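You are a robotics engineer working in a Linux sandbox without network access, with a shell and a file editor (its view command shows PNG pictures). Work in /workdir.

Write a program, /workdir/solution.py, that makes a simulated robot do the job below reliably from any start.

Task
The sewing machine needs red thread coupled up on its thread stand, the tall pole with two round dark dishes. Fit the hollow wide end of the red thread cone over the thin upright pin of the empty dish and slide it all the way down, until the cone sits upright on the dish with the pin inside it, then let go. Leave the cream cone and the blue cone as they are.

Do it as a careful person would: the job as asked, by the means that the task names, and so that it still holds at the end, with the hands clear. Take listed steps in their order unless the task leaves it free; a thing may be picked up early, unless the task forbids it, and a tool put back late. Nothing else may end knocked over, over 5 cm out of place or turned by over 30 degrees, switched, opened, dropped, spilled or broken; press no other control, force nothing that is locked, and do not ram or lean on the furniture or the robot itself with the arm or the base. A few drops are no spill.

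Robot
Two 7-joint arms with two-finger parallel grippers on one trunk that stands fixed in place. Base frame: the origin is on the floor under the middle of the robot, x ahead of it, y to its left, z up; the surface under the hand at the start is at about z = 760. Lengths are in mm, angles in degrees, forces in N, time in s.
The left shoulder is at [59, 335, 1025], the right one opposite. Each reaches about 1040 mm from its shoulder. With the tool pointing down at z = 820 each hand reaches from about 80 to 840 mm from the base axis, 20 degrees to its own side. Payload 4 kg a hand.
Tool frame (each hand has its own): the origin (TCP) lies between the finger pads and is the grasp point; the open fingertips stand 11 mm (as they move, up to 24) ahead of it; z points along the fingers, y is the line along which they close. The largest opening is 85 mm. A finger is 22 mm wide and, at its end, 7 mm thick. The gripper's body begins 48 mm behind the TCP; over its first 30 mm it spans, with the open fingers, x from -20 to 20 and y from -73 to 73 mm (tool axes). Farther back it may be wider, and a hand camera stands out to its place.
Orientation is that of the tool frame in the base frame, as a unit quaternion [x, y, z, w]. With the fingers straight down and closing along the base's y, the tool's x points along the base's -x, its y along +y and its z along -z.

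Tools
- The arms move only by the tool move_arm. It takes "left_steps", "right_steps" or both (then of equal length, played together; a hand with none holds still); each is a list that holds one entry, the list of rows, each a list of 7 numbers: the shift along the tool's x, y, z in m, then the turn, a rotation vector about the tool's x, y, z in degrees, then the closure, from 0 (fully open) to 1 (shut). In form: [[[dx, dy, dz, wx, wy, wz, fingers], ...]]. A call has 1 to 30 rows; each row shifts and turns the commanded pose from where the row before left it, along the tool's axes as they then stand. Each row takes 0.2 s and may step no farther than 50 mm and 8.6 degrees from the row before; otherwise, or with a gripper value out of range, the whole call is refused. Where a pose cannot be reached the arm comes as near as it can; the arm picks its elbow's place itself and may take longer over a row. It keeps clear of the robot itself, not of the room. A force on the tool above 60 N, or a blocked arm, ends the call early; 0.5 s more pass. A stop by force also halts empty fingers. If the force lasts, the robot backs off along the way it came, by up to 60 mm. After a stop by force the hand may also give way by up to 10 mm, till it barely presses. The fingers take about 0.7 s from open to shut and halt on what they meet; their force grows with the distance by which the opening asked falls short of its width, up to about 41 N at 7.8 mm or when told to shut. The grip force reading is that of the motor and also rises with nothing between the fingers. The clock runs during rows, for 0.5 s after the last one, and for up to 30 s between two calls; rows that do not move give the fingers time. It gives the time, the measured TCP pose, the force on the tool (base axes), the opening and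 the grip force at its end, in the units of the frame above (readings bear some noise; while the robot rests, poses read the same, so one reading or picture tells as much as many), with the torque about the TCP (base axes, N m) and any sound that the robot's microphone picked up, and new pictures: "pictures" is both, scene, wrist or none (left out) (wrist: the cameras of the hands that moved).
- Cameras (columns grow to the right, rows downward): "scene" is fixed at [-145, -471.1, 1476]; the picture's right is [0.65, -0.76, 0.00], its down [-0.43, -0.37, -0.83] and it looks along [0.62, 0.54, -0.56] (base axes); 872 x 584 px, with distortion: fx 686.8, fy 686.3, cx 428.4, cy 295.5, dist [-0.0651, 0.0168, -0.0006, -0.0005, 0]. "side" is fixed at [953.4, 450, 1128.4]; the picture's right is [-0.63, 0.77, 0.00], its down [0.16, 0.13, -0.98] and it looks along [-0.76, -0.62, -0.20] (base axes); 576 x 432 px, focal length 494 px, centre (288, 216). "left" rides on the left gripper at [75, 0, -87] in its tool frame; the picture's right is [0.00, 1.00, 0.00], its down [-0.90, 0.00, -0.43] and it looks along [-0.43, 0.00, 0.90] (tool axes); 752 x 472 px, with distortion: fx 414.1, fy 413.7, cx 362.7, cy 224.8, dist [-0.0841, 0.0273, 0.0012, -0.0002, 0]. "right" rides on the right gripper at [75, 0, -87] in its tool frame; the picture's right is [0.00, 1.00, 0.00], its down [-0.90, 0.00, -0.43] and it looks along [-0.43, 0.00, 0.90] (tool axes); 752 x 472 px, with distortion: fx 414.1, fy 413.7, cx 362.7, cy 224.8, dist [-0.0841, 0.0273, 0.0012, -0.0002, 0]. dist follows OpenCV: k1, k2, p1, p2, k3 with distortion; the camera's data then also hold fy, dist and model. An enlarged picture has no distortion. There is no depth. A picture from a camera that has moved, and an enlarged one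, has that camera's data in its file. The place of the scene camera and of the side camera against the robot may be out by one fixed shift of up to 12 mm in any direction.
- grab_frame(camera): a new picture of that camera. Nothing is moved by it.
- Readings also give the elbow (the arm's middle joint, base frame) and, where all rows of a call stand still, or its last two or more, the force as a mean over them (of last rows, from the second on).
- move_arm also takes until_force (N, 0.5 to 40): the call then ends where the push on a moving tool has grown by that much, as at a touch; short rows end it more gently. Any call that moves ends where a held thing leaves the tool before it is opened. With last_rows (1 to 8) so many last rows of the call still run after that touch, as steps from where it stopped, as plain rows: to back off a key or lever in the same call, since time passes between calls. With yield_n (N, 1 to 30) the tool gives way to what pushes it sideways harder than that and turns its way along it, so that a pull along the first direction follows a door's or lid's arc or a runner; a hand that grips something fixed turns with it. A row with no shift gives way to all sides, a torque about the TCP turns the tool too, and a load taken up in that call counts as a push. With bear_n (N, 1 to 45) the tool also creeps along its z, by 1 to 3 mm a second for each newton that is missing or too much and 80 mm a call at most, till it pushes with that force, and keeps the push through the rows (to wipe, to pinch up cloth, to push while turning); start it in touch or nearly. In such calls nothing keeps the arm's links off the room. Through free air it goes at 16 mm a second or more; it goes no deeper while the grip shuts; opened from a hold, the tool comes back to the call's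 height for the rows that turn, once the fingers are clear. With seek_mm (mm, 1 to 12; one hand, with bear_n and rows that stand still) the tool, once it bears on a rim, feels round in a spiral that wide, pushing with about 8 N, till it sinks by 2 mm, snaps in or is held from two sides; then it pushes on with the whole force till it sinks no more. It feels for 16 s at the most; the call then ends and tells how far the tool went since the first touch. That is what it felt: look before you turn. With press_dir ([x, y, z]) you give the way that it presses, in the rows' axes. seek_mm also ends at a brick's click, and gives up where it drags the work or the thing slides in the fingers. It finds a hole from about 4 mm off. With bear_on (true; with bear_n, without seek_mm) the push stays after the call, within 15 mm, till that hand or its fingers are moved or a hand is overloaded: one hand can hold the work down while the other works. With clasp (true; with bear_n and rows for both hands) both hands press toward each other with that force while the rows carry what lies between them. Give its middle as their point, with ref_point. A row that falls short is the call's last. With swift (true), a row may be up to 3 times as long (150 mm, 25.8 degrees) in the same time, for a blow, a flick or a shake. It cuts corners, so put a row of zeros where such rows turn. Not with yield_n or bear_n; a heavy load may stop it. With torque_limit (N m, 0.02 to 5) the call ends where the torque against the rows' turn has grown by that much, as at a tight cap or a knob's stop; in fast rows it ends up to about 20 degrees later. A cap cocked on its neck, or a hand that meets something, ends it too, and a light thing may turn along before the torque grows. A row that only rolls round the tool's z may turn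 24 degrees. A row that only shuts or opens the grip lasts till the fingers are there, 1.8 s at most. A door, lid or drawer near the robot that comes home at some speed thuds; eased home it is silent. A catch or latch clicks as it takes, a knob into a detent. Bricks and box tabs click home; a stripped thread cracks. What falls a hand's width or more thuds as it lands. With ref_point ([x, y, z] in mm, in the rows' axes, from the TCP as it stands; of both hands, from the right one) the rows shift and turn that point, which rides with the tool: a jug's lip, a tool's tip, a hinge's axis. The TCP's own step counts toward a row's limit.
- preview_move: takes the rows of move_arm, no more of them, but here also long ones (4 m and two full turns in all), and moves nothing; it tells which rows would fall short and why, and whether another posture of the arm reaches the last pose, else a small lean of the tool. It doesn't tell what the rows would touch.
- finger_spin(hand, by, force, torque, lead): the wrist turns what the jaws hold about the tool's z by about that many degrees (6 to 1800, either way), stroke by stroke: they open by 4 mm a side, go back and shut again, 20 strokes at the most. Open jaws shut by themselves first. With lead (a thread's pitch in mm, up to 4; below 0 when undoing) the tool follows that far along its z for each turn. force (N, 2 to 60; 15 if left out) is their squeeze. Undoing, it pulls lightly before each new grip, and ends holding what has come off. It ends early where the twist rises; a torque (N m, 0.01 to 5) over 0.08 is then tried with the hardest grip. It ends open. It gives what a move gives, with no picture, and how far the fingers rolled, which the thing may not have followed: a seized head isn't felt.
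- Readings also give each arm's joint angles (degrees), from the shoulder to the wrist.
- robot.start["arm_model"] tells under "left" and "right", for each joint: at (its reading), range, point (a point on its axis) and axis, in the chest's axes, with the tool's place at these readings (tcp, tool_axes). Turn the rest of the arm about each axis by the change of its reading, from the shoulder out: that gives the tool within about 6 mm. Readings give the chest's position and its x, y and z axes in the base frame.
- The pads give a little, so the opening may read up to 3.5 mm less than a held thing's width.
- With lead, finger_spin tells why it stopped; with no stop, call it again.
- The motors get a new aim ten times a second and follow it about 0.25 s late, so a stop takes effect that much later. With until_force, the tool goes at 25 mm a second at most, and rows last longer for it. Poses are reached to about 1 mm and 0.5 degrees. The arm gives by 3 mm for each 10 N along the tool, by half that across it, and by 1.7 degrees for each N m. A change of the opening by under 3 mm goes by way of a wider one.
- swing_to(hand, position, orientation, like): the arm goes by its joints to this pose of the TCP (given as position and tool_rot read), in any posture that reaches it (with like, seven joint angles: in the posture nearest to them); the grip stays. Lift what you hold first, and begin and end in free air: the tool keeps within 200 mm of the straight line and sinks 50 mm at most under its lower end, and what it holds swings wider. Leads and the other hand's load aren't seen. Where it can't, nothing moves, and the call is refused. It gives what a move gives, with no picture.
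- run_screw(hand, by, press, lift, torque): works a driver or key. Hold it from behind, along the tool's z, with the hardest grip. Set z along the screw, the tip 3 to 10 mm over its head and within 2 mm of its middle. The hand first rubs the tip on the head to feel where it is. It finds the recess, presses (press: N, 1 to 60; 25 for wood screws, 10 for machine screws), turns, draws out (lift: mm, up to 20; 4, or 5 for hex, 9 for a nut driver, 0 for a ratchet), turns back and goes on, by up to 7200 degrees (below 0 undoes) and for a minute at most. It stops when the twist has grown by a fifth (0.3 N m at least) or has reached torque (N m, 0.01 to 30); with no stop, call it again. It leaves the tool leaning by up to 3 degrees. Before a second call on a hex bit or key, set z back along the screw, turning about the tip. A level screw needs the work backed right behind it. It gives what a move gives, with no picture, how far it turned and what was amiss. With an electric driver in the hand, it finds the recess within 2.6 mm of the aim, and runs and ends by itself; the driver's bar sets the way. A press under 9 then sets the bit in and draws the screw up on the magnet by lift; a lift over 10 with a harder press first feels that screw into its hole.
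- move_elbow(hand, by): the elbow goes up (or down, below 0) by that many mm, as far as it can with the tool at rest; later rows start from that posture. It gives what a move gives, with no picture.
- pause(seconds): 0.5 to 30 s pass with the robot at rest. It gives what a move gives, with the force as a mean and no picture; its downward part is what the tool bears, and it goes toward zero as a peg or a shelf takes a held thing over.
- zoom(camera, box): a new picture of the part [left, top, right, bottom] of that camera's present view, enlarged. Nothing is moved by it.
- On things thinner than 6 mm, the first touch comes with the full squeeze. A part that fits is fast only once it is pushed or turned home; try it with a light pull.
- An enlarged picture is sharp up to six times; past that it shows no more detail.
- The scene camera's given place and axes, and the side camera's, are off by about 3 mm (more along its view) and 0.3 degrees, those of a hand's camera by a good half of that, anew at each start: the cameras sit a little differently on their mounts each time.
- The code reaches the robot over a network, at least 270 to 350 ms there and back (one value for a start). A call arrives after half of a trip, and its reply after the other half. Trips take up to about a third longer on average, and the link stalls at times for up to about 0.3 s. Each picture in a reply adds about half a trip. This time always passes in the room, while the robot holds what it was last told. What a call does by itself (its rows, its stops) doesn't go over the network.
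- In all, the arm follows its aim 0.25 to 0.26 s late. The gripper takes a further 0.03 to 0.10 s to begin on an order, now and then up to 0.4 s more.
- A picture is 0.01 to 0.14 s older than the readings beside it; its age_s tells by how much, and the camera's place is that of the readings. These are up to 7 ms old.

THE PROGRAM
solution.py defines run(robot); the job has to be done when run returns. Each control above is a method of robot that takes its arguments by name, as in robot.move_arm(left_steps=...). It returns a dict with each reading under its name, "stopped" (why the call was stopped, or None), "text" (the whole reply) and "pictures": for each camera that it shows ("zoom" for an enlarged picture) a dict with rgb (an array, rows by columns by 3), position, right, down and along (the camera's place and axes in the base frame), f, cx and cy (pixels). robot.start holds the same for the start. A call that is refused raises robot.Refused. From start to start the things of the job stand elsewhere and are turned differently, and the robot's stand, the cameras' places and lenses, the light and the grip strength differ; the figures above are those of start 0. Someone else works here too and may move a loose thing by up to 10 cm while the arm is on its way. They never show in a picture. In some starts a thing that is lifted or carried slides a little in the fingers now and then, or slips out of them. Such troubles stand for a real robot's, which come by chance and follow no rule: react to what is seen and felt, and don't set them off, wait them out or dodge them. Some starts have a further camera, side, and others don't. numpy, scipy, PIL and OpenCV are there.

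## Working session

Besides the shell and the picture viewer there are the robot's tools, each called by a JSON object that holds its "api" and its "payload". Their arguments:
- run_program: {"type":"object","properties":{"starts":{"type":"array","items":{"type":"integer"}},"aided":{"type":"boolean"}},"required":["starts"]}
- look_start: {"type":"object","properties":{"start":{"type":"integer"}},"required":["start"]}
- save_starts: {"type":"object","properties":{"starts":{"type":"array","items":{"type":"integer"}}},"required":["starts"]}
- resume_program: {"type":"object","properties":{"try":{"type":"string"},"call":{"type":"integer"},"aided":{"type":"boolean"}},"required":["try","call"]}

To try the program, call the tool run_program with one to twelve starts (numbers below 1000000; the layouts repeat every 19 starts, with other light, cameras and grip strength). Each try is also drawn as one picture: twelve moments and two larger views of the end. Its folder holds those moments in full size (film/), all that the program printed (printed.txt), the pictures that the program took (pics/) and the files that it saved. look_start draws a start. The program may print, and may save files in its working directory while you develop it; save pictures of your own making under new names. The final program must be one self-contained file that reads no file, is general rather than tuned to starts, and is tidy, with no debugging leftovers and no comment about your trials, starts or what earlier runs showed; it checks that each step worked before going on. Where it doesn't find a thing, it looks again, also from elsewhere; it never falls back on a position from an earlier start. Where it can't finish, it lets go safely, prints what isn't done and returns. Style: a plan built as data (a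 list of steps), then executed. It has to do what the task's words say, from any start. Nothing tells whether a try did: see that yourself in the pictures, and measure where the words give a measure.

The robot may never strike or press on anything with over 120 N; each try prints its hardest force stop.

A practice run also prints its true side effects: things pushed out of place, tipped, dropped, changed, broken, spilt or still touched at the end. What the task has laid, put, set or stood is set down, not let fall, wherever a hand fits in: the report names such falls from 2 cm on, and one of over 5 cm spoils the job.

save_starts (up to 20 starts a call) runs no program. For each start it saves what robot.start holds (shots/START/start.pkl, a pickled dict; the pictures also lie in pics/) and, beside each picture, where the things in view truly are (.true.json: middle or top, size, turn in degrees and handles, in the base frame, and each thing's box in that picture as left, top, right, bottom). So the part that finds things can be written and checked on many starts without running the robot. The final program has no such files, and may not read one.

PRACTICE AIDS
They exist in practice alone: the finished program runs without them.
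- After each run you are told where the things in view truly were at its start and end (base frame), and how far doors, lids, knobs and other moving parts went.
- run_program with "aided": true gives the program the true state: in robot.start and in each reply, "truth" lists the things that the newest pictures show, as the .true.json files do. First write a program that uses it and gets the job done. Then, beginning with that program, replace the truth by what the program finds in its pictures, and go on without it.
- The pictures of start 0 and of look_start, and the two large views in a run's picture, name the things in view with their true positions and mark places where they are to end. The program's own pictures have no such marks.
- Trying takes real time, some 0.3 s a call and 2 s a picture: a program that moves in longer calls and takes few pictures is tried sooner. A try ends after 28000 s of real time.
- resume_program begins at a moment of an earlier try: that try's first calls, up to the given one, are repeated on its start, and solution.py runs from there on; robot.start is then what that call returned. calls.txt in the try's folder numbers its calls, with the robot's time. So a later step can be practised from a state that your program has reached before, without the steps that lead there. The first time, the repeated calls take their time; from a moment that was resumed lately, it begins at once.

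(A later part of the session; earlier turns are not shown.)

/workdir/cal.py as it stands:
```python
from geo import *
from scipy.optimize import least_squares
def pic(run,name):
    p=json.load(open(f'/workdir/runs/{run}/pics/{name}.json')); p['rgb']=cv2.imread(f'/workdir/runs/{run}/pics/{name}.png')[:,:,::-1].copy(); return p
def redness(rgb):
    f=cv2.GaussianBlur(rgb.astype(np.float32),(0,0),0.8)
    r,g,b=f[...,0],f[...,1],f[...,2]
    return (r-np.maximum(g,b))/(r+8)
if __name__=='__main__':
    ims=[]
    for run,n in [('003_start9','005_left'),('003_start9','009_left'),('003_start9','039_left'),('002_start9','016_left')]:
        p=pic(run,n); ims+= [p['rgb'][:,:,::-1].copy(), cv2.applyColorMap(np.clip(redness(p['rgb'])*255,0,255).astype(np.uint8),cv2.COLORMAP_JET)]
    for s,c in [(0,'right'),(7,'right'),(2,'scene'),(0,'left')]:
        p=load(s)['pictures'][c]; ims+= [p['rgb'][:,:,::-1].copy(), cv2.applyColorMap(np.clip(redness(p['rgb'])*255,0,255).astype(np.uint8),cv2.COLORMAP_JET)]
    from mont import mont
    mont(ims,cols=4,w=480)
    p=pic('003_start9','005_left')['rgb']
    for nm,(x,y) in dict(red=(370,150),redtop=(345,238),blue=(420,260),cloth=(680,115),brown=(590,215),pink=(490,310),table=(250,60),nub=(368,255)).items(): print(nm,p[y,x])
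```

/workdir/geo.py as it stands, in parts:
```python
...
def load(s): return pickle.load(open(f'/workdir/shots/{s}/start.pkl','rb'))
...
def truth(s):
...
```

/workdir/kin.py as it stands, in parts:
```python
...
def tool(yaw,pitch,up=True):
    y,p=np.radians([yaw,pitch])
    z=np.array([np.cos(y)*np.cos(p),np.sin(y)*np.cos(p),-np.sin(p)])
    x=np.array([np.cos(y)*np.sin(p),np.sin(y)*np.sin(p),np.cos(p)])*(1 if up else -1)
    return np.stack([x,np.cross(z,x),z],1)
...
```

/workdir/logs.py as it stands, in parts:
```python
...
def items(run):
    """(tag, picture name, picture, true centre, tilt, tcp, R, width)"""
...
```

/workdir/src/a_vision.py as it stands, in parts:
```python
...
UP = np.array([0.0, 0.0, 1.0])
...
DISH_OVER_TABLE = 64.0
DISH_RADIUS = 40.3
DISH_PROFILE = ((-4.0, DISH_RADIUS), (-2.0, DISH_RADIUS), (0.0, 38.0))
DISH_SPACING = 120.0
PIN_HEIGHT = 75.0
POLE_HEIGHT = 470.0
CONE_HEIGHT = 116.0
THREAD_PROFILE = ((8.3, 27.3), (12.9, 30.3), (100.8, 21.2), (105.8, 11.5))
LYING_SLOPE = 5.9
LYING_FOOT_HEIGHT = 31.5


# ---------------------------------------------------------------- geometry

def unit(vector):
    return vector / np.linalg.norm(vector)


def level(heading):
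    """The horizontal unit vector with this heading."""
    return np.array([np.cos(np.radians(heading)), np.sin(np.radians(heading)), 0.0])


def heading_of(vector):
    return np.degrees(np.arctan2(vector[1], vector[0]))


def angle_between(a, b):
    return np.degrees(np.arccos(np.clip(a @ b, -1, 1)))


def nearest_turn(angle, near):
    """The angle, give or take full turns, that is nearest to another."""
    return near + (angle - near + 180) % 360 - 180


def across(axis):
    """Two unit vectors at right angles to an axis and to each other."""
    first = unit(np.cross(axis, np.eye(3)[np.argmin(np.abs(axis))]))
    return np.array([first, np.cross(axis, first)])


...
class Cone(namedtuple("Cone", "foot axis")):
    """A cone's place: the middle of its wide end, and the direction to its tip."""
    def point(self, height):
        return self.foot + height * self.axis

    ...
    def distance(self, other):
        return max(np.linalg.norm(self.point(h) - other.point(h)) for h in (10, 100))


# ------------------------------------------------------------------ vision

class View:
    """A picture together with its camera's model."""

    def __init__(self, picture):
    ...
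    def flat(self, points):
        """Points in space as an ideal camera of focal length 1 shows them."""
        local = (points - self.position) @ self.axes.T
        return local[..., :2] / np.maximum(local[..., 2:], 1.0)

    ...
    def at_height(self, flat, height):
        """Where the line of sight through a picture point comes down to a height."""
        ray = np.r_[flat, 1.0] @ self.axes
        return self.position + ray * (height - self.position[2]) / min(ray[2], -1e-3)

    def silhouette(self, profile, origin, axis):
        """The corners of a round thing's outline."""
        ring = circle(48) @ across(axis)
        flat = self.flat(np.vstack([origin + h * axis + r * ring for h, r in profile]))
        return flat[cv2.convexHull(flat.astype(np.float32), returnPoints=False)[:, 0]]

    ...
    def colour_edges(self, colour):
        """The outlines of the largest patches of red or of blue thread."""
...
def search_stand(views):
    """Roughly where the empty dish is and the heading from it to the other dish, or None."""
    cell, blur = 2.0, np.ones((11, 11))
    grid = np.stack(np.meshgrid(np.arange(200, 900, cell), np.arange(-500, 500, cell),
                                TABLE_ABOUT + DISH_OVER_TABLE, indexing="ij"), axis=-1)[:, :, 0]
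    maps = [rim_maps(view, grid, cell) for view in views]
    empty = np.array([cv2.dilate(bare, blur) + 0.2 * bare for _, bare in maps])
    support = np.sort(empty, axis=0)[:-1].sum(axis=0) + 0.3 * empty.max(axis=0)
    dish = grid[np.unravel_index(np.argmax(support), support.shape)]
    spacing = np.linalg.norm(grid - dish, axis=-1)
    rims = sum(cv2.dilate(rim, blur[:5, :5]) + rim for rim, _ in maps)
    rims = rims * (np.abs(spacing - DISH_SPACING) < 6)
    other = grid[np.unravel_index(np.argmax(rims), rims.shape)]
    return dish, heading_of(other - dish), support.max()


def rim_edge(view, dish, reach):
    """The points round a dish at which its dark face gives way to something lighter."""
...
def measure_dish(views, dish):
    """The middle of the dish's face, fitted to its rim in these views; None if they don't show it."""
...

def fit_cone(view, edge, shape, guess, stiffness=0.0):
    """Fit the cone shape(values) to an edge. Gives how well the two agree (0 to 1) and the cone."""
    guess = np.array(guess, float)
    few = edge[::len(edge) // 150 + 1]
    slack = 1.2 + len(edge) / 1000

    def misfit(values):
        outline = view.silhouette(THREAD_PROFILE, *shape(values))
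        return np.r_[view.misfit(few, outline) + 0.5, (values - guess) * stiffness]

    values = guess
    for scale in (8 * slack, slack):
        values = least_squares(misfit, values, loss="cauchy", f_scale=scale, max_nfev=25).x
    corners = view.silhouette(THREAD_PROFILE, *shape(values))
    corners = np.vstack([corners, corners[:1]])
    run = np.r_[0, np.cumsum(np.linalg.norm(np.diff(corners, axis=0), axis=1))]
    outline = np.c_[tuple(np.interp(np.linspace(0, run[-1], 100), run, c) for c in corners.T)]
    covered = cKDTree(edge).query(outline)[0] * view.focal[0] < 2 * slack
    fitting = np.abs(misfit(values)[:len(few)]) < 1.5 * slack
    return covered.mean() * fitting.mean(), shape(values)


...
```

```bash
cd /workdir && python - <<'EOF'
s=open('src/a_vision.py').read()
i=s.index('def fit_cone(')
s=s[:i]+'''def fit_cone(view, edge, shape, guess, stiffness=0.0, scales=(8, 2, 1)):
    """Fit the cone shape(values) to an edge. Gives how well the two agree (0 to 1) and the cone."""
    values = guess = np.array(guess, float)
    few = edge[::len(edge) // 150 + 1]
    slack = 1.2 + len(edge) / 1000

    def misfit(values):
        outline = view.silhouette(THREAD_PROFILE, *shape(values))
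        return np.r_[view.misfit(few, outline) + 0.5, (values - guess) * stiffness]

    for scale in scales:
        values = least_squares(misfit, values, loss="cauchy", f_scale=scale * slack,
                               ftol=1e-4, max_nfev=25).x
    corners = view.silhouette(THREAD_PROFILE, *shape(values))
    corners = np.vstack([corners, corners[:1]])
    length = np.r_[0, np.cumsum(np.linalg.norm(np.diff(corners, axis=0), axis=1))]
    outline = np.transpose([np.interp(np.linspace(0, length[-1], 100), length, c) for c in corners.T])
    covered = cKDTree(edge).query(outline)[0] * view.focal[0] < 2 * slack
    fitting = np.abs(misfit(values)[:len(few)]) < 1.5 * slack
    return Fit(covered.mean() * fitting.mean(), shape(values))


def best_of(fits):
    return max(fits, key=lambda fit: fit.score, default=Fit(0.0, None))


def fit_near(view, edge, cone):
    """Fit a cone that is free to shift and to tip, beginning from where it should be."""
    sideways = across(cone.axis)

    def shape(values):
        axis = unit(cone.axis + np.radians(values[3:]) @ sideways)
        return Cone(cone.point(55) + values[:3] - 55 * axis, axis)

    return best_of(fit_cone(view, edge, shape, np.zeros(5), 0.05, scales)
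                   for scales in ((8, 2, 1), (2, 1)))


def resting(values, height):
    """A point near a surface; its height is a little free, for the error of the camera's mount."""
    return np.r_[values[:2], height + 6 * np.tanh(values[2] / 6)]


def fit_standing(view, edge, height):
    start = view.at_height(edge.mean(axis=0), height + 55)
    return fit_cone(view, edge, lambda values: Cone(resting(values, height), UP),
                    np.r_[start[:2], 0], np.array([0, 0, 0.3]))


def lying(middle, heading):
    """A cone on its side, with its middle over a point of the table and its tip to a heading."""
    slope = np.radians(LYING_SLOPE)
    return Cone(middle - 55 * level(heading) + LYING_FOOT_HEIGHT * UP,
                np.cos(slope) * level(heading) - np.sin(slope) * UP)


def fit_lying(view, edge, table):
    start = view.at_height(edge.mean(axis=0), table + 26)
    return best_of(fit_cone(view, edge, lambda values: lying(resting(values, table), values[3]),
                            np.r_[start[:2], 0, heading], np.array([0, 0, 0.3, 0]), (6, 1))
                   for heading in range(0, 360, 90))


def red_cone_fits(view, dish):
    """The ways in which a view's red patches can be read as a cone at rest."""
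    table = dish[2] - DISH_OVER_TABLE
    fits = []
    for edge in view.colour_edges("red"):
        if np.linalg.norm(view.at_height(edge.mean(axis=0), table + 50) - dish) > WORK_RANGE:
            continue
        own = [fit_standing(view, edge, table)]
        if own[0].score < SURE:
            own += [fit_standing(view, edge, dish[2]), fit_lying(view, edge, table)]
        if best_of(own).score < SURE:
            leaning = fit_near(view, edge, best_of(own).cone)
            own.append(leaning._replace(score=0.7 * leaning.score))
        fits += own
    return fits


def blue_cone_fits(view, dish):
    return [fit_standing(view, edge, dish[2] - DISH_OVER_TABLE) for edge in view.colour_edges("blue")]


def agreed(fits_by_view, least):
    """The cone that the views support best, or None. Views that come first are trusted more."""
    ballot = []
    for rank, fits in enumerate(fits_by_view):
        for fit in fits:
            support = sum(best_of(other for other in others if other.cone.distance(fit.cone) < 30).score
                          for others in fits_by_view)
            if support >= least:
                ballot.append(Fit(support + fit.score / (1 + rank), fit.cone))
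    return best_of(ballot).cone
'''
s=s.replace('''        return max(np.linalg.norm(self.point(h) - other.point(h)) for h in (10, 100))
''','''        return max(np.linalg.norm(self.point(h) - other.point(h)) for h in (10, 100))

    def moved(self, axes, shift):
        return Cone(axes @ self.foot + shift, axes @ self.axis)


Fit = namedtuple("Fit", "score cone")
''')
s=s.replace('''LYING_FOOT_HEIGHT = 31.5
''','''LYING_FOOT_HEIGHT = 31.5
WORK_RANGE = 750.0      # the red cone is looked for this far round the stand
SURE = 0.78             # an outline that fits this well needs no second reading
''')
s=s.replace('''    return dish, heading_of(other - dish), support.max()''','''    return (dish, heading_of(other - dish)) if support.max() > 0.3 else None''')
open('src/a_vision.py','w').write(s)
EOF
cat > src/b_motion.py <<'EOF'


# ------------------------------------------------------------------- poses
#
# A hand's pose is [x, y, z, lean_x, lean_y, turn]: the hand hangs straight down with
# its camera to the heading `turn`, and is then tipped to point along the lean, by the
# lean's length. `turn` counts full turns too, as the last joint of the wrist must.

DOWN = np.diag([1.0, -1.0, -1.0])


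def rotation(pose):
    lean = Rotation.from_rotvec([pose[4], -pose[3], 0], degrees=True)
    return (lean * Rotation.from_euler("z", pose[5], degrees=True)).as_matrix() @ DOWN


def pose_of(position, axes, near_turn):
    lean = angle_between(axes[:, 2], -UP) * level(heading_of(axes[:, 2]))[:2]
    untipped = DOWN @ rotation(np.r_[0, 0, 0, lean, 0]).T @ axes
    return np.r_[position, lean, nearest_turn(heading_of(untipped[:, 0]), near_turn)]


def shifted(pose, shift):
    return pose + np.r_[shift, 0, 0, 0]


def backed(pose, distance):
    return shifted(pose, -distance * rotation(pose)[:, 2])


def path(start, goals, step, turn):
    """The poses from a start through some goals, at most so many mm and degrees apart."""
    poses = []
    for goal in goals:
        change = goal - start
        count = max(np.linalg.norm(change[:3]) / step,
                    (np.linalg.norm(change[3:5]) + abs(change[5])) / turn)
        poses += list(np.linspace(start, goal, int(count) + 2)[1:])
        start = goal
    return poses


def bearing(point):
    """The heading from the left shoulder to a point."""
    return heading_of(point - LEFT_SHOULDER)


def grasp_pose(cone, toward, slant, height):
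    """The hand on a cone from one side, pointing `slant` degrees to its foot, camera on that side."""
    inward = unit(toward - (toward @ cone.axis) * cone.axis)
    sin, cos = np.sin(np.radians(slant)), np.cos(np.radians(slant))
    x, z = -sin * inward - cos * cone.axis, cos * inward - sin * cone.axis
    return pose_of(cone.point(height), np.c_[x, np.cross(z, x), z], bearing(cone.foot) + 35)


def standing_grasps(cone):
    """Ways to hold an upright cone, best first. The steep ones only serve to move it clear."""
    for slant, height in ((SLANT, GRIP_HEIGHT), (60, 78), (80, 80)):
        for offset in (-45, -58, -32, -72, -20, -90, 0, 20, 40):
            grasp = grasp_pose(cone, level(bearing(cone.foot) + offset), slant, height)
            grasp[5] = nearest_turn(grasp[5], bearing(cone.foot) + 135)
            yield grasp


def lying_grasps(cone):
    """Ways to hold a lying cone: slanted, to stand it up, else from above, to turn it round."""
    ways = [(0, 1), (0, -1), (20, 1), (20, -1), (-20, 1), (-20, -1)]
    if -105 < nearest_turn(heading_of(-cone.axis) - bearing(cone.foot), 0) < -35:
        ways.insert(0, (SLANT, 1))
    for slant, side in ways:
        height = GRIP_HEIGHT if slant == SLANT else 55
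        turned = Cone(cone.point(height) - side * height * cone.axis, side * cone.axis)
        grasp = shifted(grasp_pose(turned, -UP, slant, height), 6 * UP)
        grasp[5] = nearest_turn(grasp[5], bearing(cone.foot))
        yield grasp


# --------------------------------------------------------------- clearance

# The open hand as balls [x, y, z, radius] in the tool frame; the fingertips come first.
HAND = np.array(
    [[0, side * y, z, r] for y, z, r in ((46, 4, 10), (50, -18, 13), (53, -45, 20), (45, -75, 25))
     for side in (-1, 1)]
    + [[0, 0, -75, 27], [85, 0, -105, 26], [-42, 0, -105, 22], [68, 22, -155, 28], [68, -22, -155, 28]]
    + [[0, 0, -z, 44] for z in range(125, 280, 30)] + [[0, 0, -310, 58]], float)
FINGERTIP_BALLS = 4


class Room:
    """What the hand and its load must keep clear of, as upright cylinders on the table."""

    def __init__(self, dish, pole_heading):
        self.dish = dish
        self.table = dish[2] - DISH_OVER_TABLE
        self.along = level(pole_heading)
        front = np.cross(self.along, UP)
        self.front = -np.sign(front @ dish) * front
        self.spot = dish + SPOT_DISTANCE * self.front - DISH_OVER_TABLE * UP
        self.blue = None

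    def cylinders(self):
        """Rows of x, y, radius, lowest and highest z."""
        pole = self.dish + DISH_SPACING / 2 * self.along
        face, top = self.dish[2], self.table + POLE_HEIGHT
        things = [(self.dish, DISH_RADIUS, face - 12, face),
                  (self.dish, 4, face, face + PIN_HEIGHT),
                  (pole, 9, self.table, top),
                  (pole + DISH_SPACING / 2 * self.along, DISH_RADIUS, face - 12, face),
                  (pole + DISH_SPACING / 2 * self.along, 31, face, face + CONE_HEIGHT)]
        things += [(pole + out * self.along, 12, top - 16, top) for out in range(-80, 81, 20)]
        if self.blue is not None:
            things.append((self.blue.foot, 31, self.table, self.table + CONE_HEIGHT))
        return np.array([[*middle[:2], *rest] for middle, *rest in things])

    def clearance(self, poses, held=None, loose=None):
        """The least gap between the hand at these poses, with any held cone, and the rest."""
        balls = HAND
        if held is not None:
            balls = np.vstack([HAND, [[*held.point(h), r] for h, r in ((25, 31), (55, 27), (90, 24))]])
        centres = np.array([pose[:3] + balls[:, :3] @ rotation(pose).T for pose in poses])
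        x, y, radius, low, high = self.cylinders().T
        aside = np.hypot(centres[..., :1] - x, centres[..., 1:2] - y) - radius
        beyond = np.maximum(low - centres[..., 2:], centres[..., 2:] - high)
        gaps = np.hypot(np.maximum(aside, 0), np.maximum(beyond, 0)).min(axis=2)
        body = slice(FINGERTIP_BALLS, len(HAND))
        gaps[:, body] = np.minimum(gaps[:, body], centres[:, body, 2] - self.table + MARGIN)
        if loose is not None:
            for height in (25, 55, 90):
                gaps = np.minimum(gaps, np.linalg.norm(centres - loose.point(height), axis=2) - 28)
        return np.min(gaps - balls[:, 3])


# -------------------------------------------------------------------- arms

class Setback(Exception):
    """A step did not work out; the plan says where to take it up again."""


class Arm:
    """One hand of the robot, moved through poses."""

    def __init__(self, robot, side):
        self.robot, self.side = robot, side
        self.closure = 0.0
        self.reply = robot.start
        shoulder = LEFT_SHOULDER * [1, 1 if side == "left" else -1, 1]
        self.turn = heading_of(self.position - shoulder) - robot.start[side + "_joint angles"][6]

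    @property
    def position(self):
        return np.array(self.reply[self.side + "_position"], float)

    @property
    def axes(self):
        return Rotation.from_quat(self.reply[self.side + "_tool_rot"]).as_matrix()

    @property
    def pose(self):
        return pose_of(self.position, self.axes, self.turn)

    @property
    def width(self):
        return self.reply[self.side + "_gripper_width"]

    def steps(self, poses):
        """The argument that takes the hand through these poses from where it is."""
        position, axes, rows = self.position, self.axes, []
        for pose in poses:
            turn = Rotation.from_matrix(axes.T @ rotation(pose)).as_rotvec(degrees=True)
            rows.append(np.r_[axes.T @ (pose[:3] - position) / 1000, turn, self.closure].tolist())
            position, axes = pose[:3], rotation(pose)
        return {self.side + "_steps": [rows]}

    def can_reach(self, goals):
        try:
            reply = self.robot.preview_move(**self.steps(path(self.pose, goals, 150, 45)))
        except self.robot.Refused:
            return False
        return "fall short" not in reply["text"]

    def move(self, goals, step=25, until_force=None):
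        """Go through the goals. Tells whether the touch asked for with until_force ended the move."""
        poses = path(self.pose, goals, step, 7)
        options = {"until_force": until_force} if until_force else {}
        for first in range(0, len(poses), 30):
            part = poses[first:first + 30]
            self.reply = self.robot.move_arm(**self.steps(part), **options)
            self.turn = part[len(part) // 2][5]
            stopped = self.reply["stopped"]
            if stopped and until_force and "as much as was asked" in stopped:
                return True
            if stopped:
                raise Setback(f"the {self.side} arm {stopped.split(';')[0]}")
        if np.linalg.norm(self.position - goals[-1][:3]) > 15:
            raise Setback(f"the {self.side} arm fell short of its goal")
        return False

    def set_fingers(self, closure):
        self.closure = closure
        self.reply = self.robot.move_arm(**{self.side + "_steps": [[[0] * 6 + [closure]] * 2]})
EOF
cat > src/c_job.py <<'EOF'


# --------------------------------------------------------------------- job

class Job:
    """The steps of the job, and what has been seen so far."""

    def __init__(self, robot):
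        self.robot = robot
        self.arm = Arm(robot, "left")
        self.watcher = Arm(robot, "right")
        self.stand_views = [View(picture) for picture in robot.start["pictures"].values()]
        self.searches = 0
        self.room = None
        self.cone = None        # the red cone where it was last seen at rest
        self.grasp = None       # the pose in which the hand takes it
        self.held = None        # the red cone in the tool frame, while it is held
        self.taken = None       # the same, as it was meant to be taken

    # Looking

    def look(self, *cameras):
        views = []
        for camera in cameras:
            try:
                views.append(View(self.robot.grab_frame(camera=camera)["pictures"][camera]))
            except self.robot.Refused:
                continue
        return views

    def locate_cones(self, views, least):
        """The red cone as these views show it, or None. Notes the blue one's place as well."""
        blue = agreed([blue_cone_fits(view, self.room.dish) for view in views], 0.5)
        self.room.blue = blue or self.room.blue
        return agreed([red_cone_fits(view, self.room.dish) for view in views], least)

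    def look_in_hand(self):
        """Measure how the cone sits in the fingers; gives its place in the room."""
        if self.arm.width < LEAST_WIDTH:
            raise Setback("the cone is not between the fingers")
        view, = self.look("left")
        position, axes = self.arm.position, self.arm.axes
        fingertips = view.flat(position + axes @ [12, 0, 24])[1]
        edges = [edge[edge[:, 1] < fingertips] for edge in view.colour_edges("red")]
        fit = best_of(fit_near(view, edge, self.held.moved(axes, position))
                      for edge in edges[:1] if len(edge) > 60)
        if fit.score < 0.15:
            raise Setback("the hand camera does not show the cone in the fingers")
        self.held = fit.cone.moved(axes.T, -axes.T @ position)
        return fit.cone

    def check_hold(self):
        self.look_in_hand()
        slid = self.held.distance(self.taken)
        if slid > MOST_SLIDE:
            raise Setback(f"the cone sits {slid:.0f} mm out of place in the fingers")

    def over_pin(self, cone):
        return cone.tilt < 25 and np.linalg.norm((cone.foot - self.room.dish)[:2]) < 20

    def seated(self, cone):
        return self.over_pin(cone) and cone.tilt < 7 and abs(cone.foot[2] - self.room.dish[2]) < 7

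    # Moving

    def hand_for(self, cone, like):
        """The pose, turned as little as may be from `like`, that brings the held cone to a place."""
        axes = rotation(like)
        axis = axes @ self.held.axis
        about = np.cross(axis, cone.axis)
        about *= np.radians(angle_between(axis, cone.axis)) / (np.linalg.norm(about) + 1e-9)
        axes = Rotation.from_rotvec(about).as_matrix() @ axes
        return pose_of(cone.foot - axes @ self.held.foot, axes, like[5])

    def route(self, goal, then=()):
        """Waypoints to a goal that keep clear and in reach, also for the poses to follow; or None."""
        room, start = self.room, self.arm.pose
        loose = None if self.held else self.cone
        high = max(start[2], goal[2], room.dish[2] + PIN_HEIGHT + CONE_HEIGHT)
        by_home = [np.r_[HOME, start[3:]], np.r_[HOME, goal[3:]]]
        detours = [[], [shifted(start, 70 * room.front)], [shifted(start, -70 * room.along)],
                   [shifted(pose, (high - pose[2]) * UP) for pose in (start, goal)]]
        if not self.held:
            detours = [by_home] + detours if abs(goal[5] - start[5]) > 100 else detours + [by_home]
        needed = min(MARGIN, room.clearance([start, goal], self.held, loose) - 2)
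        for detour in detours:
            goals = detour + [goal]
            if (room.clearance(path(start, goals, 15, 10), self.held, loose) >= needed
                    and self.arm.can_reach(goals + list(then))):
                return goals
        return None

    def travel(self, goal):
        goals = self.route(goal)
        if goals is None:
            raise Setback("there is no clear way for the hand")
        if not self.held:
            self.arm.move(goals)
            return
        for pose in path(self.arm.pose, goals, 110, 70):
            width = self.arm.width
            self.arm.move([pose], step=20)
            if width - self.arm.width > 2:
                self.check_hold()

    def choose_grasp(self):
        """Pick the best grasp on the cone that is clear and in reach; gives the way to it."""
        grasps = list((standing_grasps if self.cone.tilt < 50 else lying_grasps)(self.cone))
        gaps = [self.room.clearance(path(grasp, [backed(grasp, STAND_OFFS[0])], 15, 10))
                for grasp in grasps]
        for index in sorted(range(len(grasps)), key=lambda index: -min(gaps[index], MARGIN)):
            if gaps[index] < 0:
                break
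            goals = self.route(backed(grasps[index], STAND_OFFS[0]), then=[grasps[index]])
            if goals:
                self.grasp = grasps[index]
                return goals
        raise Setback("the hand cannot get at the cone where it is")

    def seat_pose(self):
        """The hand as it holds a cone that sits on the dish."""
        return next(grasp for grasp in standing_grasps(Cone(self.room.dish, UP))
                    if self.room.clearance([grasp, shifted(grasp, HOVER * UP)]) > 5)

    def set_down(self):
        """Lower the held cone onto the table, or the dish if the pin is in it."""
        room = self.room
        cone = self.held.moved(self.arm.axes, self.arm.position)
        axis = UP if cone.tilt < 60 else lying(cone.foot, heading_of(cone.axis)).axis
        height = room.table if cone.tilt < 60 else room.table + LYING_FOOT_HEIGHT
        foot = np.r_[cone.foot[:2], max(cone.foot[2], height + 8)]
        away = np.linalg.norm((foot - room.dish)[:2])
        if self.over_pin(cone) and foot[2] < room.dish[2] + PIN_HEIGHT - 8:
            height = room.dish[2]
        elif away < DISH_RADIUS + 38 and foot[2] > room.dish[2]:
            foot[2] += 10
            self.arm.move([self.hand_for(Cone(foot, cone.axis), self.arm.pose)])
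            foot[:2] = room.spot[:2]
        above = self.hand_for(Cone(foot, axis), self.arm.pose)
        self.arm.move([above, shifted(above, min(height + 20 - foot[2], 0) * UP)], step=15)
        self.arm.move([shifted(above, (height - 12 - foot[2]) * UP)], step=5, until_force=TOUCH)

    def let_go(self):
        """Open the fingers and draw the hand back, clear of the cone."""
        self.held = None
        if self.arm.width >= LEAST_WIDTH:
            self.arm.set_fingers(0.0)
        self.arm.move([backed(self.arm.pose, STAND_OFFS[0])], step=20)
        if self.arm.closure:
            self.arm.set_fingers(0.0)

    def make_safe(self):
        """After a setback: set down whatever is held and take the hand clear."""
        if self.held and self.arm.width >= LEAST_WIDTH:
            try:
                self.set_down()
            except Setback as setback:
                print(f"while setting the cone down: {setback}")
        if self.arm.closure or self.room and self.arm.position[2] < self.room.table + CONE_HEIGHT:
            self.let_go()

    # The steps of the plan

    def get_ready(self):
        self.watcher.move([WATCH_POSE], step=30)
        self.arm.move([np.r_[HOME, self.arm.pose[3:]], np.r_[HOME, 0, 0, HOME_TURN]], step=30)

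    def find_stand(self):
        if self.searches:
            self.arm.move([np.r_[HOME, self.arm.pose[3:]], LOOKOUTS[self.searches % len(LOOKOUTS)]])
            self.stand_views = self.stand_views[-3:] + self.look("left", "right", "scene", "side")
        self.searches += 1
        found = search_stand(self.stand_views)
        if found is None:
            raise Setback("no empty dish is in sight")
        self.room = Room(*found)

    def measure_stand(self):
        seat, views = self.seat_pose(), []
        for back, rise in ((270, 30), (190, 20)):
            self.travel(shifted(backed(seat, back), (rise - GRIP_HEIGHT) * UP))
            views += self.look("left")
        dish = measure_dish(views, self.room.dish)
        if dish is None:
            raise Setback("the hand camera does not show the empty dish")
        self.room = Room(dish, heading_of(self.room.along))

    def find_cone(self):
        self.cone = self.locate_cones(self.look("left", "right", "scene"), 0.6)
        for lookout in LOOKOUTS:
            if self.cone:
                break
            self.travel(lookout)
            self.cone = self.locate_cones(self.look("left", "right", "scene", "side"), 0.4)
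        if not self.cone:
            raise Setback("the red cone is not in sight")
        return "check the seat" if self.seated(self.cone) else None

    def reach(self):
        """Close in by stages, going on only while the cone is seen where it was before."""
        self.arm.move(self.choose_grasp())
        stage = 0
        for _ in range(20):
            seen = self.locate_cones(self.look("left"), 0.3)
            if seen is None:
                raise Setback("the hand camera does not show the cone where it was")
            moved = seen.distance(self.cone)
            self.grasp = shifted(self.grasp, seen.point(GRIP_HEIGHT) - self.cone.point(GRIP_HEIGHT))
            self.cone = seen
            if moved > 7:
                if stage:
                    self.arm.move([backed(self.arm.pose, STAND_OFFS[0] - STAND_OFFS[stage])])
                self.arm.move(self.choose_grasp())
                stage = 0
            elif stage + 1 < len(STAND_OFFS):
                stage += 1
                last = stage + 1 == len(STAND_OFFS)
                if self.arm.move([backed(self.grasp, STAND_OFFS[stage])], step=15,
                                 until_force=2 * TOUCH if last else None):
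                    raise Setback("the hand touched something on its way to the cone")
            else:
                return
        raise Setback("the cone does not stay in one place")

    def grip(self):
        if np.linalg.norm(self.grasp[:3] - self.arm.position) > 3:
            self.arm.move([self.grasp], step=5, until_force=2 * TOUCH)
        axes = rotation(self.grasp)
        self.arm.set_fingers(1.0)
        self.held = self.taken = self.cone.moved(axes.T, -axes.T @ self.grasp[:3])
        if not 35 < self.arm.width < 62:
            raise Setback(f"the fingers closed to {self.arm.width:.0f} mm, which is not the cone")

    def carry(self):
        """Take the cone, low over the table, to the free spot before the dish."""
        room = self.room
        if self.over_pin(self.cone):
            return "bring the cone over the pin"
        slant = np.degrees(np.arctan2(-self.taken.axis[2], -self.taken.axis[0]))
        upright = self.cone.tilt < 50 or abs(slant - SLANT) < 5
        if upright:
            cone = Cone(room.spot + CARRY_HEIGHT * UP, UP)
            like = grasp_pose(cone, level(bearing(room.spot) - 45), slant, GRIP_HEIGHT)
            like[5] = nearest_turn(like[5], bearing(room.spot) + 135)
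        else:
            cone = lying(room.spot + CARRY_HEIGHT * UP, bearing(room.spot) + 110)
            spin = Rotation.from_euler("z", heading_of(cone.axis) - heading_of(self.cone.axis), degrees=True)
            like = pose_of(cone.foot, spin.as_matrix() @ self.arm.axes, bearing(room.spot))
        goal = self.hand_for(cone, like)
        rise = max(CARRY_HEIGHT, goal[2] - self.arm.position[2])
        self.arm.move([shifted(self.arm.pose, rise * UP)], step=10)
        self.check_hold()
        self.travel(goal)
        self.check_hold()
        if abs(slant - SLANT) > 5:
            raise Setback("the cone was moved to where it can be taken properly")
        return None

    def hover(self):
        """Raise the cone beside the dish and bring its opening over the pin."""
        target = Cone(self.room.dish + HOVER * UP, UP)
        if not self.over_pin(self.look_in_hand()):
            beside = Cone(target.foot + RISE_DISTANCE * self.room.front, UP)
            self.arm.move([self.hand_for(beside, self.seat_pose())], step=20)
            self.check_hold()
        for _ in range(4):
            self.arm.move([self.hand_for(target, self.seat_pose())], step=15)
            if np.linalg.norm(self.look_in_hand().foot - target.foot) < 4:
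                return
        raise Setback("the cone does not come to rest over the pin")

    def lower(self):
        below = Cone(self.room.dish - 12 * UP, UP)
        touched = self.arm.move([self.hand_for(below, self.arm.pose)], step=5, until_force=TOUCH)
        cone = self.look_in_hand()
        if not (touched and self.seated(cone)):
            raise Setback(f"the cone stopped {cone.foot[2] - self.room.dish[2]:.0f} mm over the dish")

    def check_seat(self):
        self.cone = Cone(self.room.dish, UP)
        self.travel(backed(self.seat_pose(), STAND_OFFS[0]))
        view, = self.look("left")
        fit = best_of(fit_near(view, edge, self.cone) for edge in view.colour_edges("red"))
        if fit.score < 0.35 or not self.seated(fit.cone):
            raise Setback("the cone is not seen sitting upright on the dish")


Step = namedtuple("Step", "name action resume_at")

PLAN = [
    Step("get the hands ready", Job.get_ready, "get the hands ready"),
    Step("find the thread stand", Job.find_stand, "find the thread stand"),
    Step("measure the empty dish", Job.measure_stand, "find the thread stand"),
    Step("find the red cone", Job.find_cone, "find the red cone"),
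    Step("reach for the cone", Job.reach, "find the red cone"),
    Step("grip the cone", Job.grip, "find the red cone"),
    Step("carry the cone to the stand", Job.carry, "find the red cone"),
    Step("bring the cone over the pin", Job.hover, "find the red cone"),
    Step("slide the cone down the pin", Job.lower, "find the red cone"),
    Step("let go", Job.let_go, "find the red cone"),
    Step("check the seat", Job.check_seat, "find the red cone"),
]


def run(robot):
    """Work through the plan. A step may name the step to go on with, or raise a Setback."""
    job = Job(robot)
    names = [step.name for step in PLAN]
    index = setbacks = 0
    while index < len(PLAN):
        step = PLAN[index]
        try:
            jump = step.action(job)
            index = names.index(jump) if jump else index + 1
        except (Setback, robot.Refused) as setback:
            print(f"{step.name}: {setback}")
            setbacks += 1
            try:
                job.make_safe()
            except (Setback, robot.Refused) as trouble:
                print(f"while taking the hand clear: {trouble}")
            if setbacks > MOST_SETBACKS:
                print("Not done: " + "; ".join(names[index:]))
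                return
            index = names.index(step.resume_at)
    print("Done: the red cone sits upright on the dish with the pin inside it.")
EOF
python - <<'EOF'
s=open('/workdir/src/a_vision.py').read()
s=s.replace('''SURE = 0.78             # an outline that fits this well needs no second reading
''','''SURE = 0.78             # an outline that fits this well needs no second reading

# Places of the hands that depend on the robot alone.
LEFT_SHOULDER = np.array([59.0, 335.0, 1025.0])
HOME = np.array([330.0, 220.0, 1100.0])
HOME_TURN = 100.0
WATCH_POSE = np.array([330.0, -350.0, 1200.0, 0.0, 20.0, -200.0])
LOOKOUTS = [np.array([330.0, 150.0, 1150.0, 0.0, -20.0, 110.0]),
            np.array([330.0, 200.0, 1150.0, 0.0, 0.0, 100.0]),
            np.array([300.0, -50.0, 1100.0, 0.0, -10.0, 90.0])]

# How the cone is handled.
SLANT = 45.0            # of the fingers to the cone's axis
GRIP_HEIGHT = 68.0      # over the cone's foot
STAND_OFFS = (150, 105, 65, 0)
CARRY_HEIGHT = 20.0
SPOT_DISTANCE = 125.0   # from the dish to the free spot before it
RISE_DISTANCE = 85.0    # from the dish to the cone as it is raised
HOVER = PIN_HEIGHT + 16
MARGIN = 12.0
TOUCH = 4.0             # N
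LEAST_WIDTH = 15.0
MOST_SLIDE = 13.0
MOST_SETBACKS = 12
''')
open('/workdir/src/a_vision.py','w').write(s)
EOF
cat > src/z_dev.py <<'EOF'


# ---- development logging (not part of the final program)
import time as _time
_run = run
class _Proxy:
    def __init__(s, r): s._r = r; s.start = r.start; s.Refused = r.Refused; s.n = 0
    def __getattr__(s, name):
        f = getattr(s._r, name)
        def call(**k):
            res = f(**k); s.n += 1
            import inspect
            who = '<'.join(x.function for x in inspect.stack()[1:7] if x.function not in ('run', '_run', 'call', '<module>', 'main'))
            o = [f'{s.n} {name} {who}']
            if name == 'preview_move': o.append(res['text'][:150])
            if name == 'grab_frame': o.append(k['camera'])
            if 'left_position' in res:
                o += [f"t={res['clock']} p={res['left_position']} w={res['left_gripper_width']} F={res['left_force']} J={[round(j) for j in res['left_joint angles']]} el={[round(j) for j in res['left_elbow']]}"]
                if res['stopped']: o.append(res['stopped'][:90])
            for t in res.get('truth') or []:
                if 'cone' in t['name'] and name == 'grab_frame': o.append(f"T{t['centre']}/{t['tilt']}")
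            _log(*o)
            return res
        return call
def _log(*a):
    with open('log.txt', 'a') as f: print(*a, file=f)
def _wrap(name):
    f = getattr(Job, name)
    def g(self, *a):
        r = f(self, *a)
        _log('      ', name, '->', None if r is None else (r.point(58), r.foot, round(r.tilt, 1), round(heading_of(r.axis))), 'held', self.held and (self.held.foot, round(self.held.distance(self.taken), 1)), 'blue', self.room.blue and self.room.blue.foot, 'dish', self.room.dish)
        return r
    setattr(Job, name, g)
_wrap('locate_cones'); _wrap('look_in_hand')
_init = Setback.__init__
def _sb(self, *a): _log('   SETBACK', *a); _init(self, *a)
Setback.__init__ = _sb
def run(robot):
    np.set_printoptions(precision=1, suppress=True, linewidth=250)
    _run(_Proxy(robot))
EOF
cat > build.sh <<'EOF'
#!/bin/bash
cd /workdir
cat src/a_vision.py src/b_motion.py src/c_job.py > solution.py
for x in "$@"; do cat src/z_$x.py >> solution.py; done
python -m py_compile solution.py && wc -l solution.py
EOF
chmod +x build.sh; ./build.sh dev
cat > t_all.py <<'EOF'
import sys,time,os
from solution import *
from logs import items
from geo import load,truth
from cal import pic
np.set_printoptions(precision=1,suppress=True,linewidth=200)
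p=np.array([1,2,3,20,-35,115.]); print(pose_of(p[:3],rotation(p),100))
from kin import tool
g=next(standing_grasps(Cone(np.array([400,-100,760.]),UP))); print(g, abs(rotation(g)-tool(bearing(g[:3])-45,45,False)).max())
for hd in (0,70,180,270):
    print(hd,[g for g in lying_grasps(lying(np.array([450,100,760.]),hd))])
for s in [0,1,2,3,4,5,6,7,8,10]:
    red,dish=truth(s); vs=[View(pic(f'005_start{s}',n)) for n in ('004_left','005_left')]
    f=search_stand([View(p) for p in load(s)['pictures'].values()])
    m=measure_dish(vs,f[0]); t=time.time()
    c=agreed([red_cone_fits(v,m) for v in vs[:1]+[View(load(s)['pictures'][k]) for k in('right','scene')]],.6)
    print(s,f[0]-dish,None if m is None else m-dish,c.point(58)-red,c.tilt,round(time.time()-t,1))
    _,its=items(f'005_start{s}'); o=[]
    for tag,name,p,c,tilt,P,R,w in its:
        v=View(p); E=v.colour_edges('red')
        if tag in('shut','lift','near','up','over','down') and w>15 and c is not None:
            ft=v.flat(P+R@[12,0,24])[1]; e=E[0][E[0][:,1]<ft]
            sc,k=fit_near(v,e,Cone(P-78*UP,UP)); o.append(f'{sc:.2f}{k.point(58)-c}{k.tilt:.0f}/{tilt}')
        if tag=='away' and tilt==0:
            sc,k=fit_near(v,E[0],Cone(m,UP)); o.append(f'away {sc:.2f}{k.foot-m}{k.tilt:.0f}')
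    print('    ',*o)
EOF
python t_all.py
```

```text
916 solution.py
[  1.   2.   3.  20. -35. 115.]
[ 400.  -100.   828.    -5.4  -44.7   83.1] 1.1102230246251565e-16
0 [array([ 449.7,  100. ,  791.8,   -5.9,   -0. , -180. ]), array([449.7, 100. , 791.8,  -5.9,   0. ,   0. ]), array([ 449.7,  100. ,  791.8,  -25.9,   -0. , -180. ]), array([449.7, 100. , 791.8,  14.1,   0. ,   0. ]), array([ 449.7,  100. ,  791.8,   14.1,    0. , -180. ]), array([449.7, 100. , 791.8, -25.9,  -0. ,   0. ])]
70 [array([ 454.3,  111.9,  790.5,  -17.4,  -47.8, -110. ]), array([ 449.9,   99.7,  791.8,   -2. ,   -5.5, -110. ]), array([449.9,  99.7, 791.8,  -2. ,  -5.5,  70. ]), array([ 449.9,   99.7,  791.8,   -8.9,  -24.3, -110. ]), array([449.9,  99.7, 791.8,   4.8,  13.2,  70. ]), array([ 449.9,   99.7,  791.8,    4.8,   13.2, -110. ]), array([449.9,  99.7, 791.8,  -8.9, -24.3,  70. ])]
180 [array([450.3, 100. , 791.8,   5.9,  -0. ,   0. ]), array([ 450.3,  100. ,  791.8,    5.9,   -0. , -180. ]), array([450.3, 100. , 791.8,  25.9,  -0. ,   0. ]), array([ 450.3,  100. ,  791.8,  -14.1,    0. , -180. ]), array([450.3, 100. , 791.8, -14.1,   0. ,   0. ]), array([ 450.3,  100. ,  791.8,   25.9,   -0. , -180. ])]
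270 [array([450. , 100.3, 791.8,   0. ,   5.9,  90. ]), array([450. , 100.3, 791.8,   0. ,   5.9, -90. ]), array([450. , 100.3, 791.8,   0. ,  25.9,  90. ]), array([450. , 100.3, 791.8,  -0. , -14.1, -90. ]), array([450. , 100.3, 791.8,  -0. , -14.1,  90. ]), array([450. , 100.3, 791.8,   0. ,  25.9, -90. ])]
0 [-4.  0.  0.] [-1.   0.1 -1.8] [-2.3  2.6 -2.7] 0.0 0.6
     0.51[-1.   2.2 -0.6]0/0 0.51[-1.6  3.3 -0.4]0/0 0.59[-1.8  2.3 -1.4]2/2 0.59[-3.   3.4 -0.2]1/2 0.59[-2.1  2.8 -0.3]7/8 0.59[-2.1  2.9 -0. ]8/8
1 [-6.  2.  0.] [ 1.9 -1.  -0.5] [ 0.9 -4.3 -5.4] 0.0 1.9
     0.49[0.1 1.5 0.5]1/0 0.49[0.4 1.7 0.7]0/0 0.56[0.2 2.  0.3]4/4
2 [ 2. -2.  0.] [-1.   2.2  1.1] [-1.9  3.4 -0.8] 0.0 0.2
     0.49[-0.2  5.   1.3]0/0 0.49[-0.3  4.7  1.6]0/0 0.49[-2.1  4.6  0.9]0/0 0.49[-2.2  4.5  1.4]0/0 0.49[-2.2  4.6  2.4]0/0 0.49[-2.3  4.1  1.9]1/0 away 0.81[-1.5  5.   1.1]0
3 [-2.  0.  0.] [-1.6 -1.5  0.6] [-2.9 -4.8 -2.5] 0.0 1.0
     0.49[-1.4  1.6  0.9]0/0 0.49[-2.   1.6  1.3]1/1 0.55[-2.8  0.4  1. ]3/3 0.55[-2.9  1.4  1.6]2/2 0.58[-2.8  1.5  1.6]12/12 0.58[-2.9  1.9  1.3]12/12
4 [-4.  0.  0.] [ 1.3 -0.4  0.6] [ 0.8  0.6 -1.1] 0.0 0.7
     0.48[0.5 2.7 0.5]2/0 0.48[1.3 3.1 0.9]2/0 0.60[0.6 1.6 0.2]1/0 0.60[-0.2  2.4  0.4]0/0 0.65[ 0.6  2.2 -0.1]15/15 0.65[-0.1  1.6  0.5]16/16
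5 [0. 2. 0.] [ 3.4 -4.3 -3.3] [ 1.9 -6.2 -6.4] 0.0 0.2
     0.50[-0.  -1.7 -3.2]0/0 0.50[ 0.3 -1.8 -3.2]0/1 0.51[ 0.6 -0.9 -3.5]1/0 0.51[ 0.8 -0.9 -3.1]1/0 0.50[ 0.4 -1.4 -2.9]1/0 0.51[ 0.3 -1.9 -2.7]0/0 away 0.82[-2.9  0.8  0.8]0
6 [-6.  0.  0.] [-0.8 -3.3 -1.4] [-2.3 -1.9 -2.6] 0.0 0.9
     0.50[-2.   1.  -0.4]1/0 0.49[-2.   1.2  0. ]1/0 0.50[-1.9 -0.5 -0.5]1/1 0.49[-2.9 -0.2 -0.7]1/0 0.49[-1.9  0.1 -0.3]1/0 0.49[-1.9 -0.3 -0.3]1/0 away 0.83[-2.9 -0.4  1.9]1
7 [-4.  0.  0.] [ 1.9 -5.6 -5.7] [-0.2 -2.6 -4.6] 0.0 1.1
     0.51[ 0.2 -3.1 -4.4]1/0 0.51[-0.5 -2.3 -4. ]2/0 0.51[ 2.  -2.7 -4.5]0/0 0.51[ 1.6 -2.4 -4. ]1/1 0.51[ 1.1 -2.1 -4.6]1/0 0.51[ 1.1 -3.3 -4.1]1/0 away 0.83[-2.5  2.2  1.5]1
8 [-6.  2.  0.] [-1.1  0.7 -2.6] [-2.   0.3 -5.4] 0.0 1.9
     0.52[-1.1  3.8 -2.6]0/0 0.52[-1.2  4.  -2.3]1/0 0.52[-2.8  2.9 -2.5]0/0 0.52[-2.6  3.7 -2.1]0/0 0.51[-2.8  3.9 -2.2]1/1 0.51[-2.4  3.4 -1.7]1/0 away 0.83[-3.8  3.3  1.3]0
10 [-4.  0.  0.] [0.9 1.9 0.3] [-0.3  1.9 -2.4] 0.0 1.7
     0.49[1.5 4.3 1. ]0/0 0.49[1.2 5.1 1.4]2/0 0.51[-0.9  4.1  1.2]1/1 0.50[-2.1  5.   1.2]1/0 0.49[-1.4  4.7  0.9]1/0 0.51[-1.5  4.8  1.2]0/0 away 0.83[-1.4  2.5  1.2]0
```

```bash
cd /workdir && cat > t_cal.py <<'EOF'
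import sys,time,os,copy
from solution import *
from logs import items
np.set_printoptions(precision=2,suppress=True,linewidth=200)
obs=[];runs=[]
for run in sorted(os.listdir('runs')):
    if run[:3] not in('005','006'): continue
    dish,its=items(run); k=len(runs); runs.append(run)
    for i,(tag,name,p,c,tilt,P,R,w) in enumerate(its):
        if 'left' not in name: continue
        v=View(p); E=v.colour_edges('red')
        if run[:3]=='005' and name[:3] in('004','005'): obs.append((k,v,'dish',rim_edge(v,dish+[0,0,-1],7),dish))
        if c is None or tilt!=0 or not E: continue
        still=i+1<len(its) and i>0 and its[i-1][3] is not None and np.allclose(its[i-1][3],c)
        if tag=='at' or tag=='away' or tag=='pre' and still or name[:3]=='004' and run[:3]=='005':
            obs.append((k,v,'cone',E[0][::len(E[0])//120+1],c-58*UP))
print(len(obs))
def res(x):
    prof=x[:8].reshape(4,2); dp=((-4,x[8]),(-2,x[8]),(0,38)); out=[]
    for k,v,kind,e,o in obs:
        d=x[11+6*k:17+6*k]; w=copy.copy(v); w.position=v.position+d[:3]@v.axes; w.axes=Rotation.from_rotvec(d[3:],degrees=True).as_matrix()@v.axes
        out.append(w.misfit(e,w.silhouette(prof if kind=='cone' else dp,o,UP))+(x[9] if kind=='cone' else x[10]))
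    return np.r_[np.concatenate(out),(x[11:].reshape(-1,6)/[1.5,1.5,2,.15,.15,.15]).ravel()]
x0=np.r_[np.ravel(THREAD_PROFILE),40.3,.5,0,np.zeros(6*len(runs))]
r=least_squares(res,x0,loss='cauchy',f_scale=1,max_nfev=15,x_scale='jac')
print(r.x[:8].reshape(4,2),r.x[8:11]); d=r.x[11:].reshape(-1,6); print(d.mean(0),d.std(0)); print(np.percentile(abs(r.fun),[50,80,90]))
EOF
time python t_cal.py
```

```text
112
[[  7.2   28.01]
 [ 11.81  30.61]
 [100.34  21.45]
 [105.1   12.19]] [39.59  0.86 -0.33]
[ 0.29  0.2   0.87 -0.02 -0.04  0.12] [0.97 0.99 2.25 0.13 0.11 0.14]
[0.48 1.09 2.35]
real	1m58.078s
user	1m49.212s
sys	0m2.093s
```

```bash
cd /workdir && sed -i 's/^THREAD_PROFILE = .*/THREAD_PROFILE = ((7.2, 28.0), (11.8, 30.6), (100.3, 21.5), (105.1, 12.2))/; s/^DISH_RADIUS = 40.3/DISH_RADIUS = 39.8/; s/view.misfit(few, outline) + 0.5/view.misfit(few, outline) + 0.8/' src/a_vision.py && ./build.sh dev && python t_all.py | tail -20 | cut -c1-250
```

```text
916 solution.py
0 [-4.  0.  0.] [-2.   1.9  0.3] [-2.6  1.5 -2.4] 0.0 0.9
     0.51[-1.   1.   0.1]1/0 0.50[-1.6  2.1  0.3]1/0 0.60[-1.2  1.1 -0.7]1/2 0.59[-2.5  2.3  0.5]1/2 0.59[-1.4  1.6  0.3]7/8 0.59[-1.4  1.7  0.6]8/8
1 [-6.  2.  0.] [0.8 0.8 1.5] [ 0.9 -4.1 -4. ] 0.0 2.1
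     0.49[0.4 0.3 1.2]0/0 0.49[0.7 0.4 1.4]0/0 0.55[0.8 0.8 1. ]4/4
2 [ 2. -2.  0.] [-2.1  4.   3.1] [-1.9  3.   0.1] 0.0 0.3
     0.49[-0.1  3.7  2.1]1/0 0.49[-0.2  3.5  2.3]1/0 0.49[-1.6  3.6  1.7]0/0 0.49[-1.7  3.4  2.2]0/0 0.49[-1.7  3.5  3.1]0/0 0.49[-1.8  3.1  2.6]1/0 away 0.83[ 0.2  2.  -0.9]0
3 [-2. -4.  0.] [-2.6  0.2  2.5] [-3.  -5.2 -1.6] 0.0 1.2
     0.49[-1.7  0.4  1.7]1/0 0.49[-2.2  0.4  2.1]2/1 0.55[-2.2 -0.8  1.6]3/3 0.55[-2.3  0.4  2.2]2/2 0.58[-2.1  0.4  2.2]12/12 0.58[-2.2  0.8  1.8]12/12
4 [-4.  0.  0.] [0.2 1.4 2.6] [ 0.5 -0.8 -1. ] 0.0 1.0
     0.48[0.4 1.4 1.2]1/0 0.48[1.3 1.8 1.7]1/0 0.60[1.1 0.4 0.9]0/0 0.60[0.3 1.3 1. ]1/0 0.65[1.3 1.1 0.4]15/15 0.65[0.6 0.5 0.9]16/16
5 [0. 2. 0.] [ 2.5 -2.7 -1.4] [ 1.7 -7.3 -6.1] 0.0 0.3
     0.50[ 0.1 -2.9 -2.4]0/0 0.50[ 0.4 -3.  -2.5]1/1 0.51[ 1.1 -2.  -2.8]1/0 0.50[ 1.2 -1.9 -2.4]0/0 0.49[ 0.9 -2.5 -2.2]1/0 0.51[ 0.8 -3.  -2. ]1/0 away 0.82[-1.4 -2.1 -0.9]0
6 [-6.  0.  0.] [-1.8 -1.5  0.6] [-2.3 -2.4 -1.8] 0.0 1.0
     0.50[-2.  -0.2  0.4]0/0 0.49[-2.   0.   0.8]1/0 0.49[-1.4 -1.6  0.2]1/1 0.49[-2.4 -1.3 -0. ]0/0 0.49[-1.4 -1.   0.5]0/0 0.49[-1.4 -1.4  0.4]1/0 away 0.83[-1.4 -3.4 -0. ]1
7 [-4.  0.  0.] [ 0.8 -3.7 -3.7] [-0.3 -3.  -3.8] 0.0 1.1
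     0.51[ 0.2 -4.4 -3.7]0/0 0.50[-0.5 -3.6 -3.3]1/0 0.51[ 2.5 -3.8 -3.8]1/0 0.51[ 2.1 -3.6 -3.3]0/1 0.51[ 1.7 -3.2 -3.8]1/0 0.51[ 1.6 -4.4 -3.4]1/0 away 0.83[-0.8 -0.9 -0.4]1
8 [-6.  2.  0.] [-2.2  2.7 -0.4] [-1.9 -0.2 -4.6] 0.0 1.9
     0.52[-1.   2.6 -1.8]1/0 0.52[-1.   2.7 -1.5]0/0 0.52[-2.3  1.8 -1.8]1/0 0.52[-2.1  2.6 -1.4]0/0 0.51[-2.3  2.8 -1.4]1/1 0.51[-1.9  2.2 -1. ]2/0 away 0.83[-2.2  0.1 -0.8]0
10 [-4.  2.  0.] [-0.2  3.7  2.4] [-0.4  1.1 -1.8] 0.0 1.6
     0.50[1.3 3.1 1.7]1/0 0.48[1.1 3.9 2.2]1/0 0.51[-0.3  2.9  2. ]1/1 0.49[-1.5  3.9  1.9]0/0 0.48[-0.8  3.6  1.7]0/0 0.51[-1.   3.7  2. ]1/0 away 0.83[ 0.3 -0.5 -0.7]0
```

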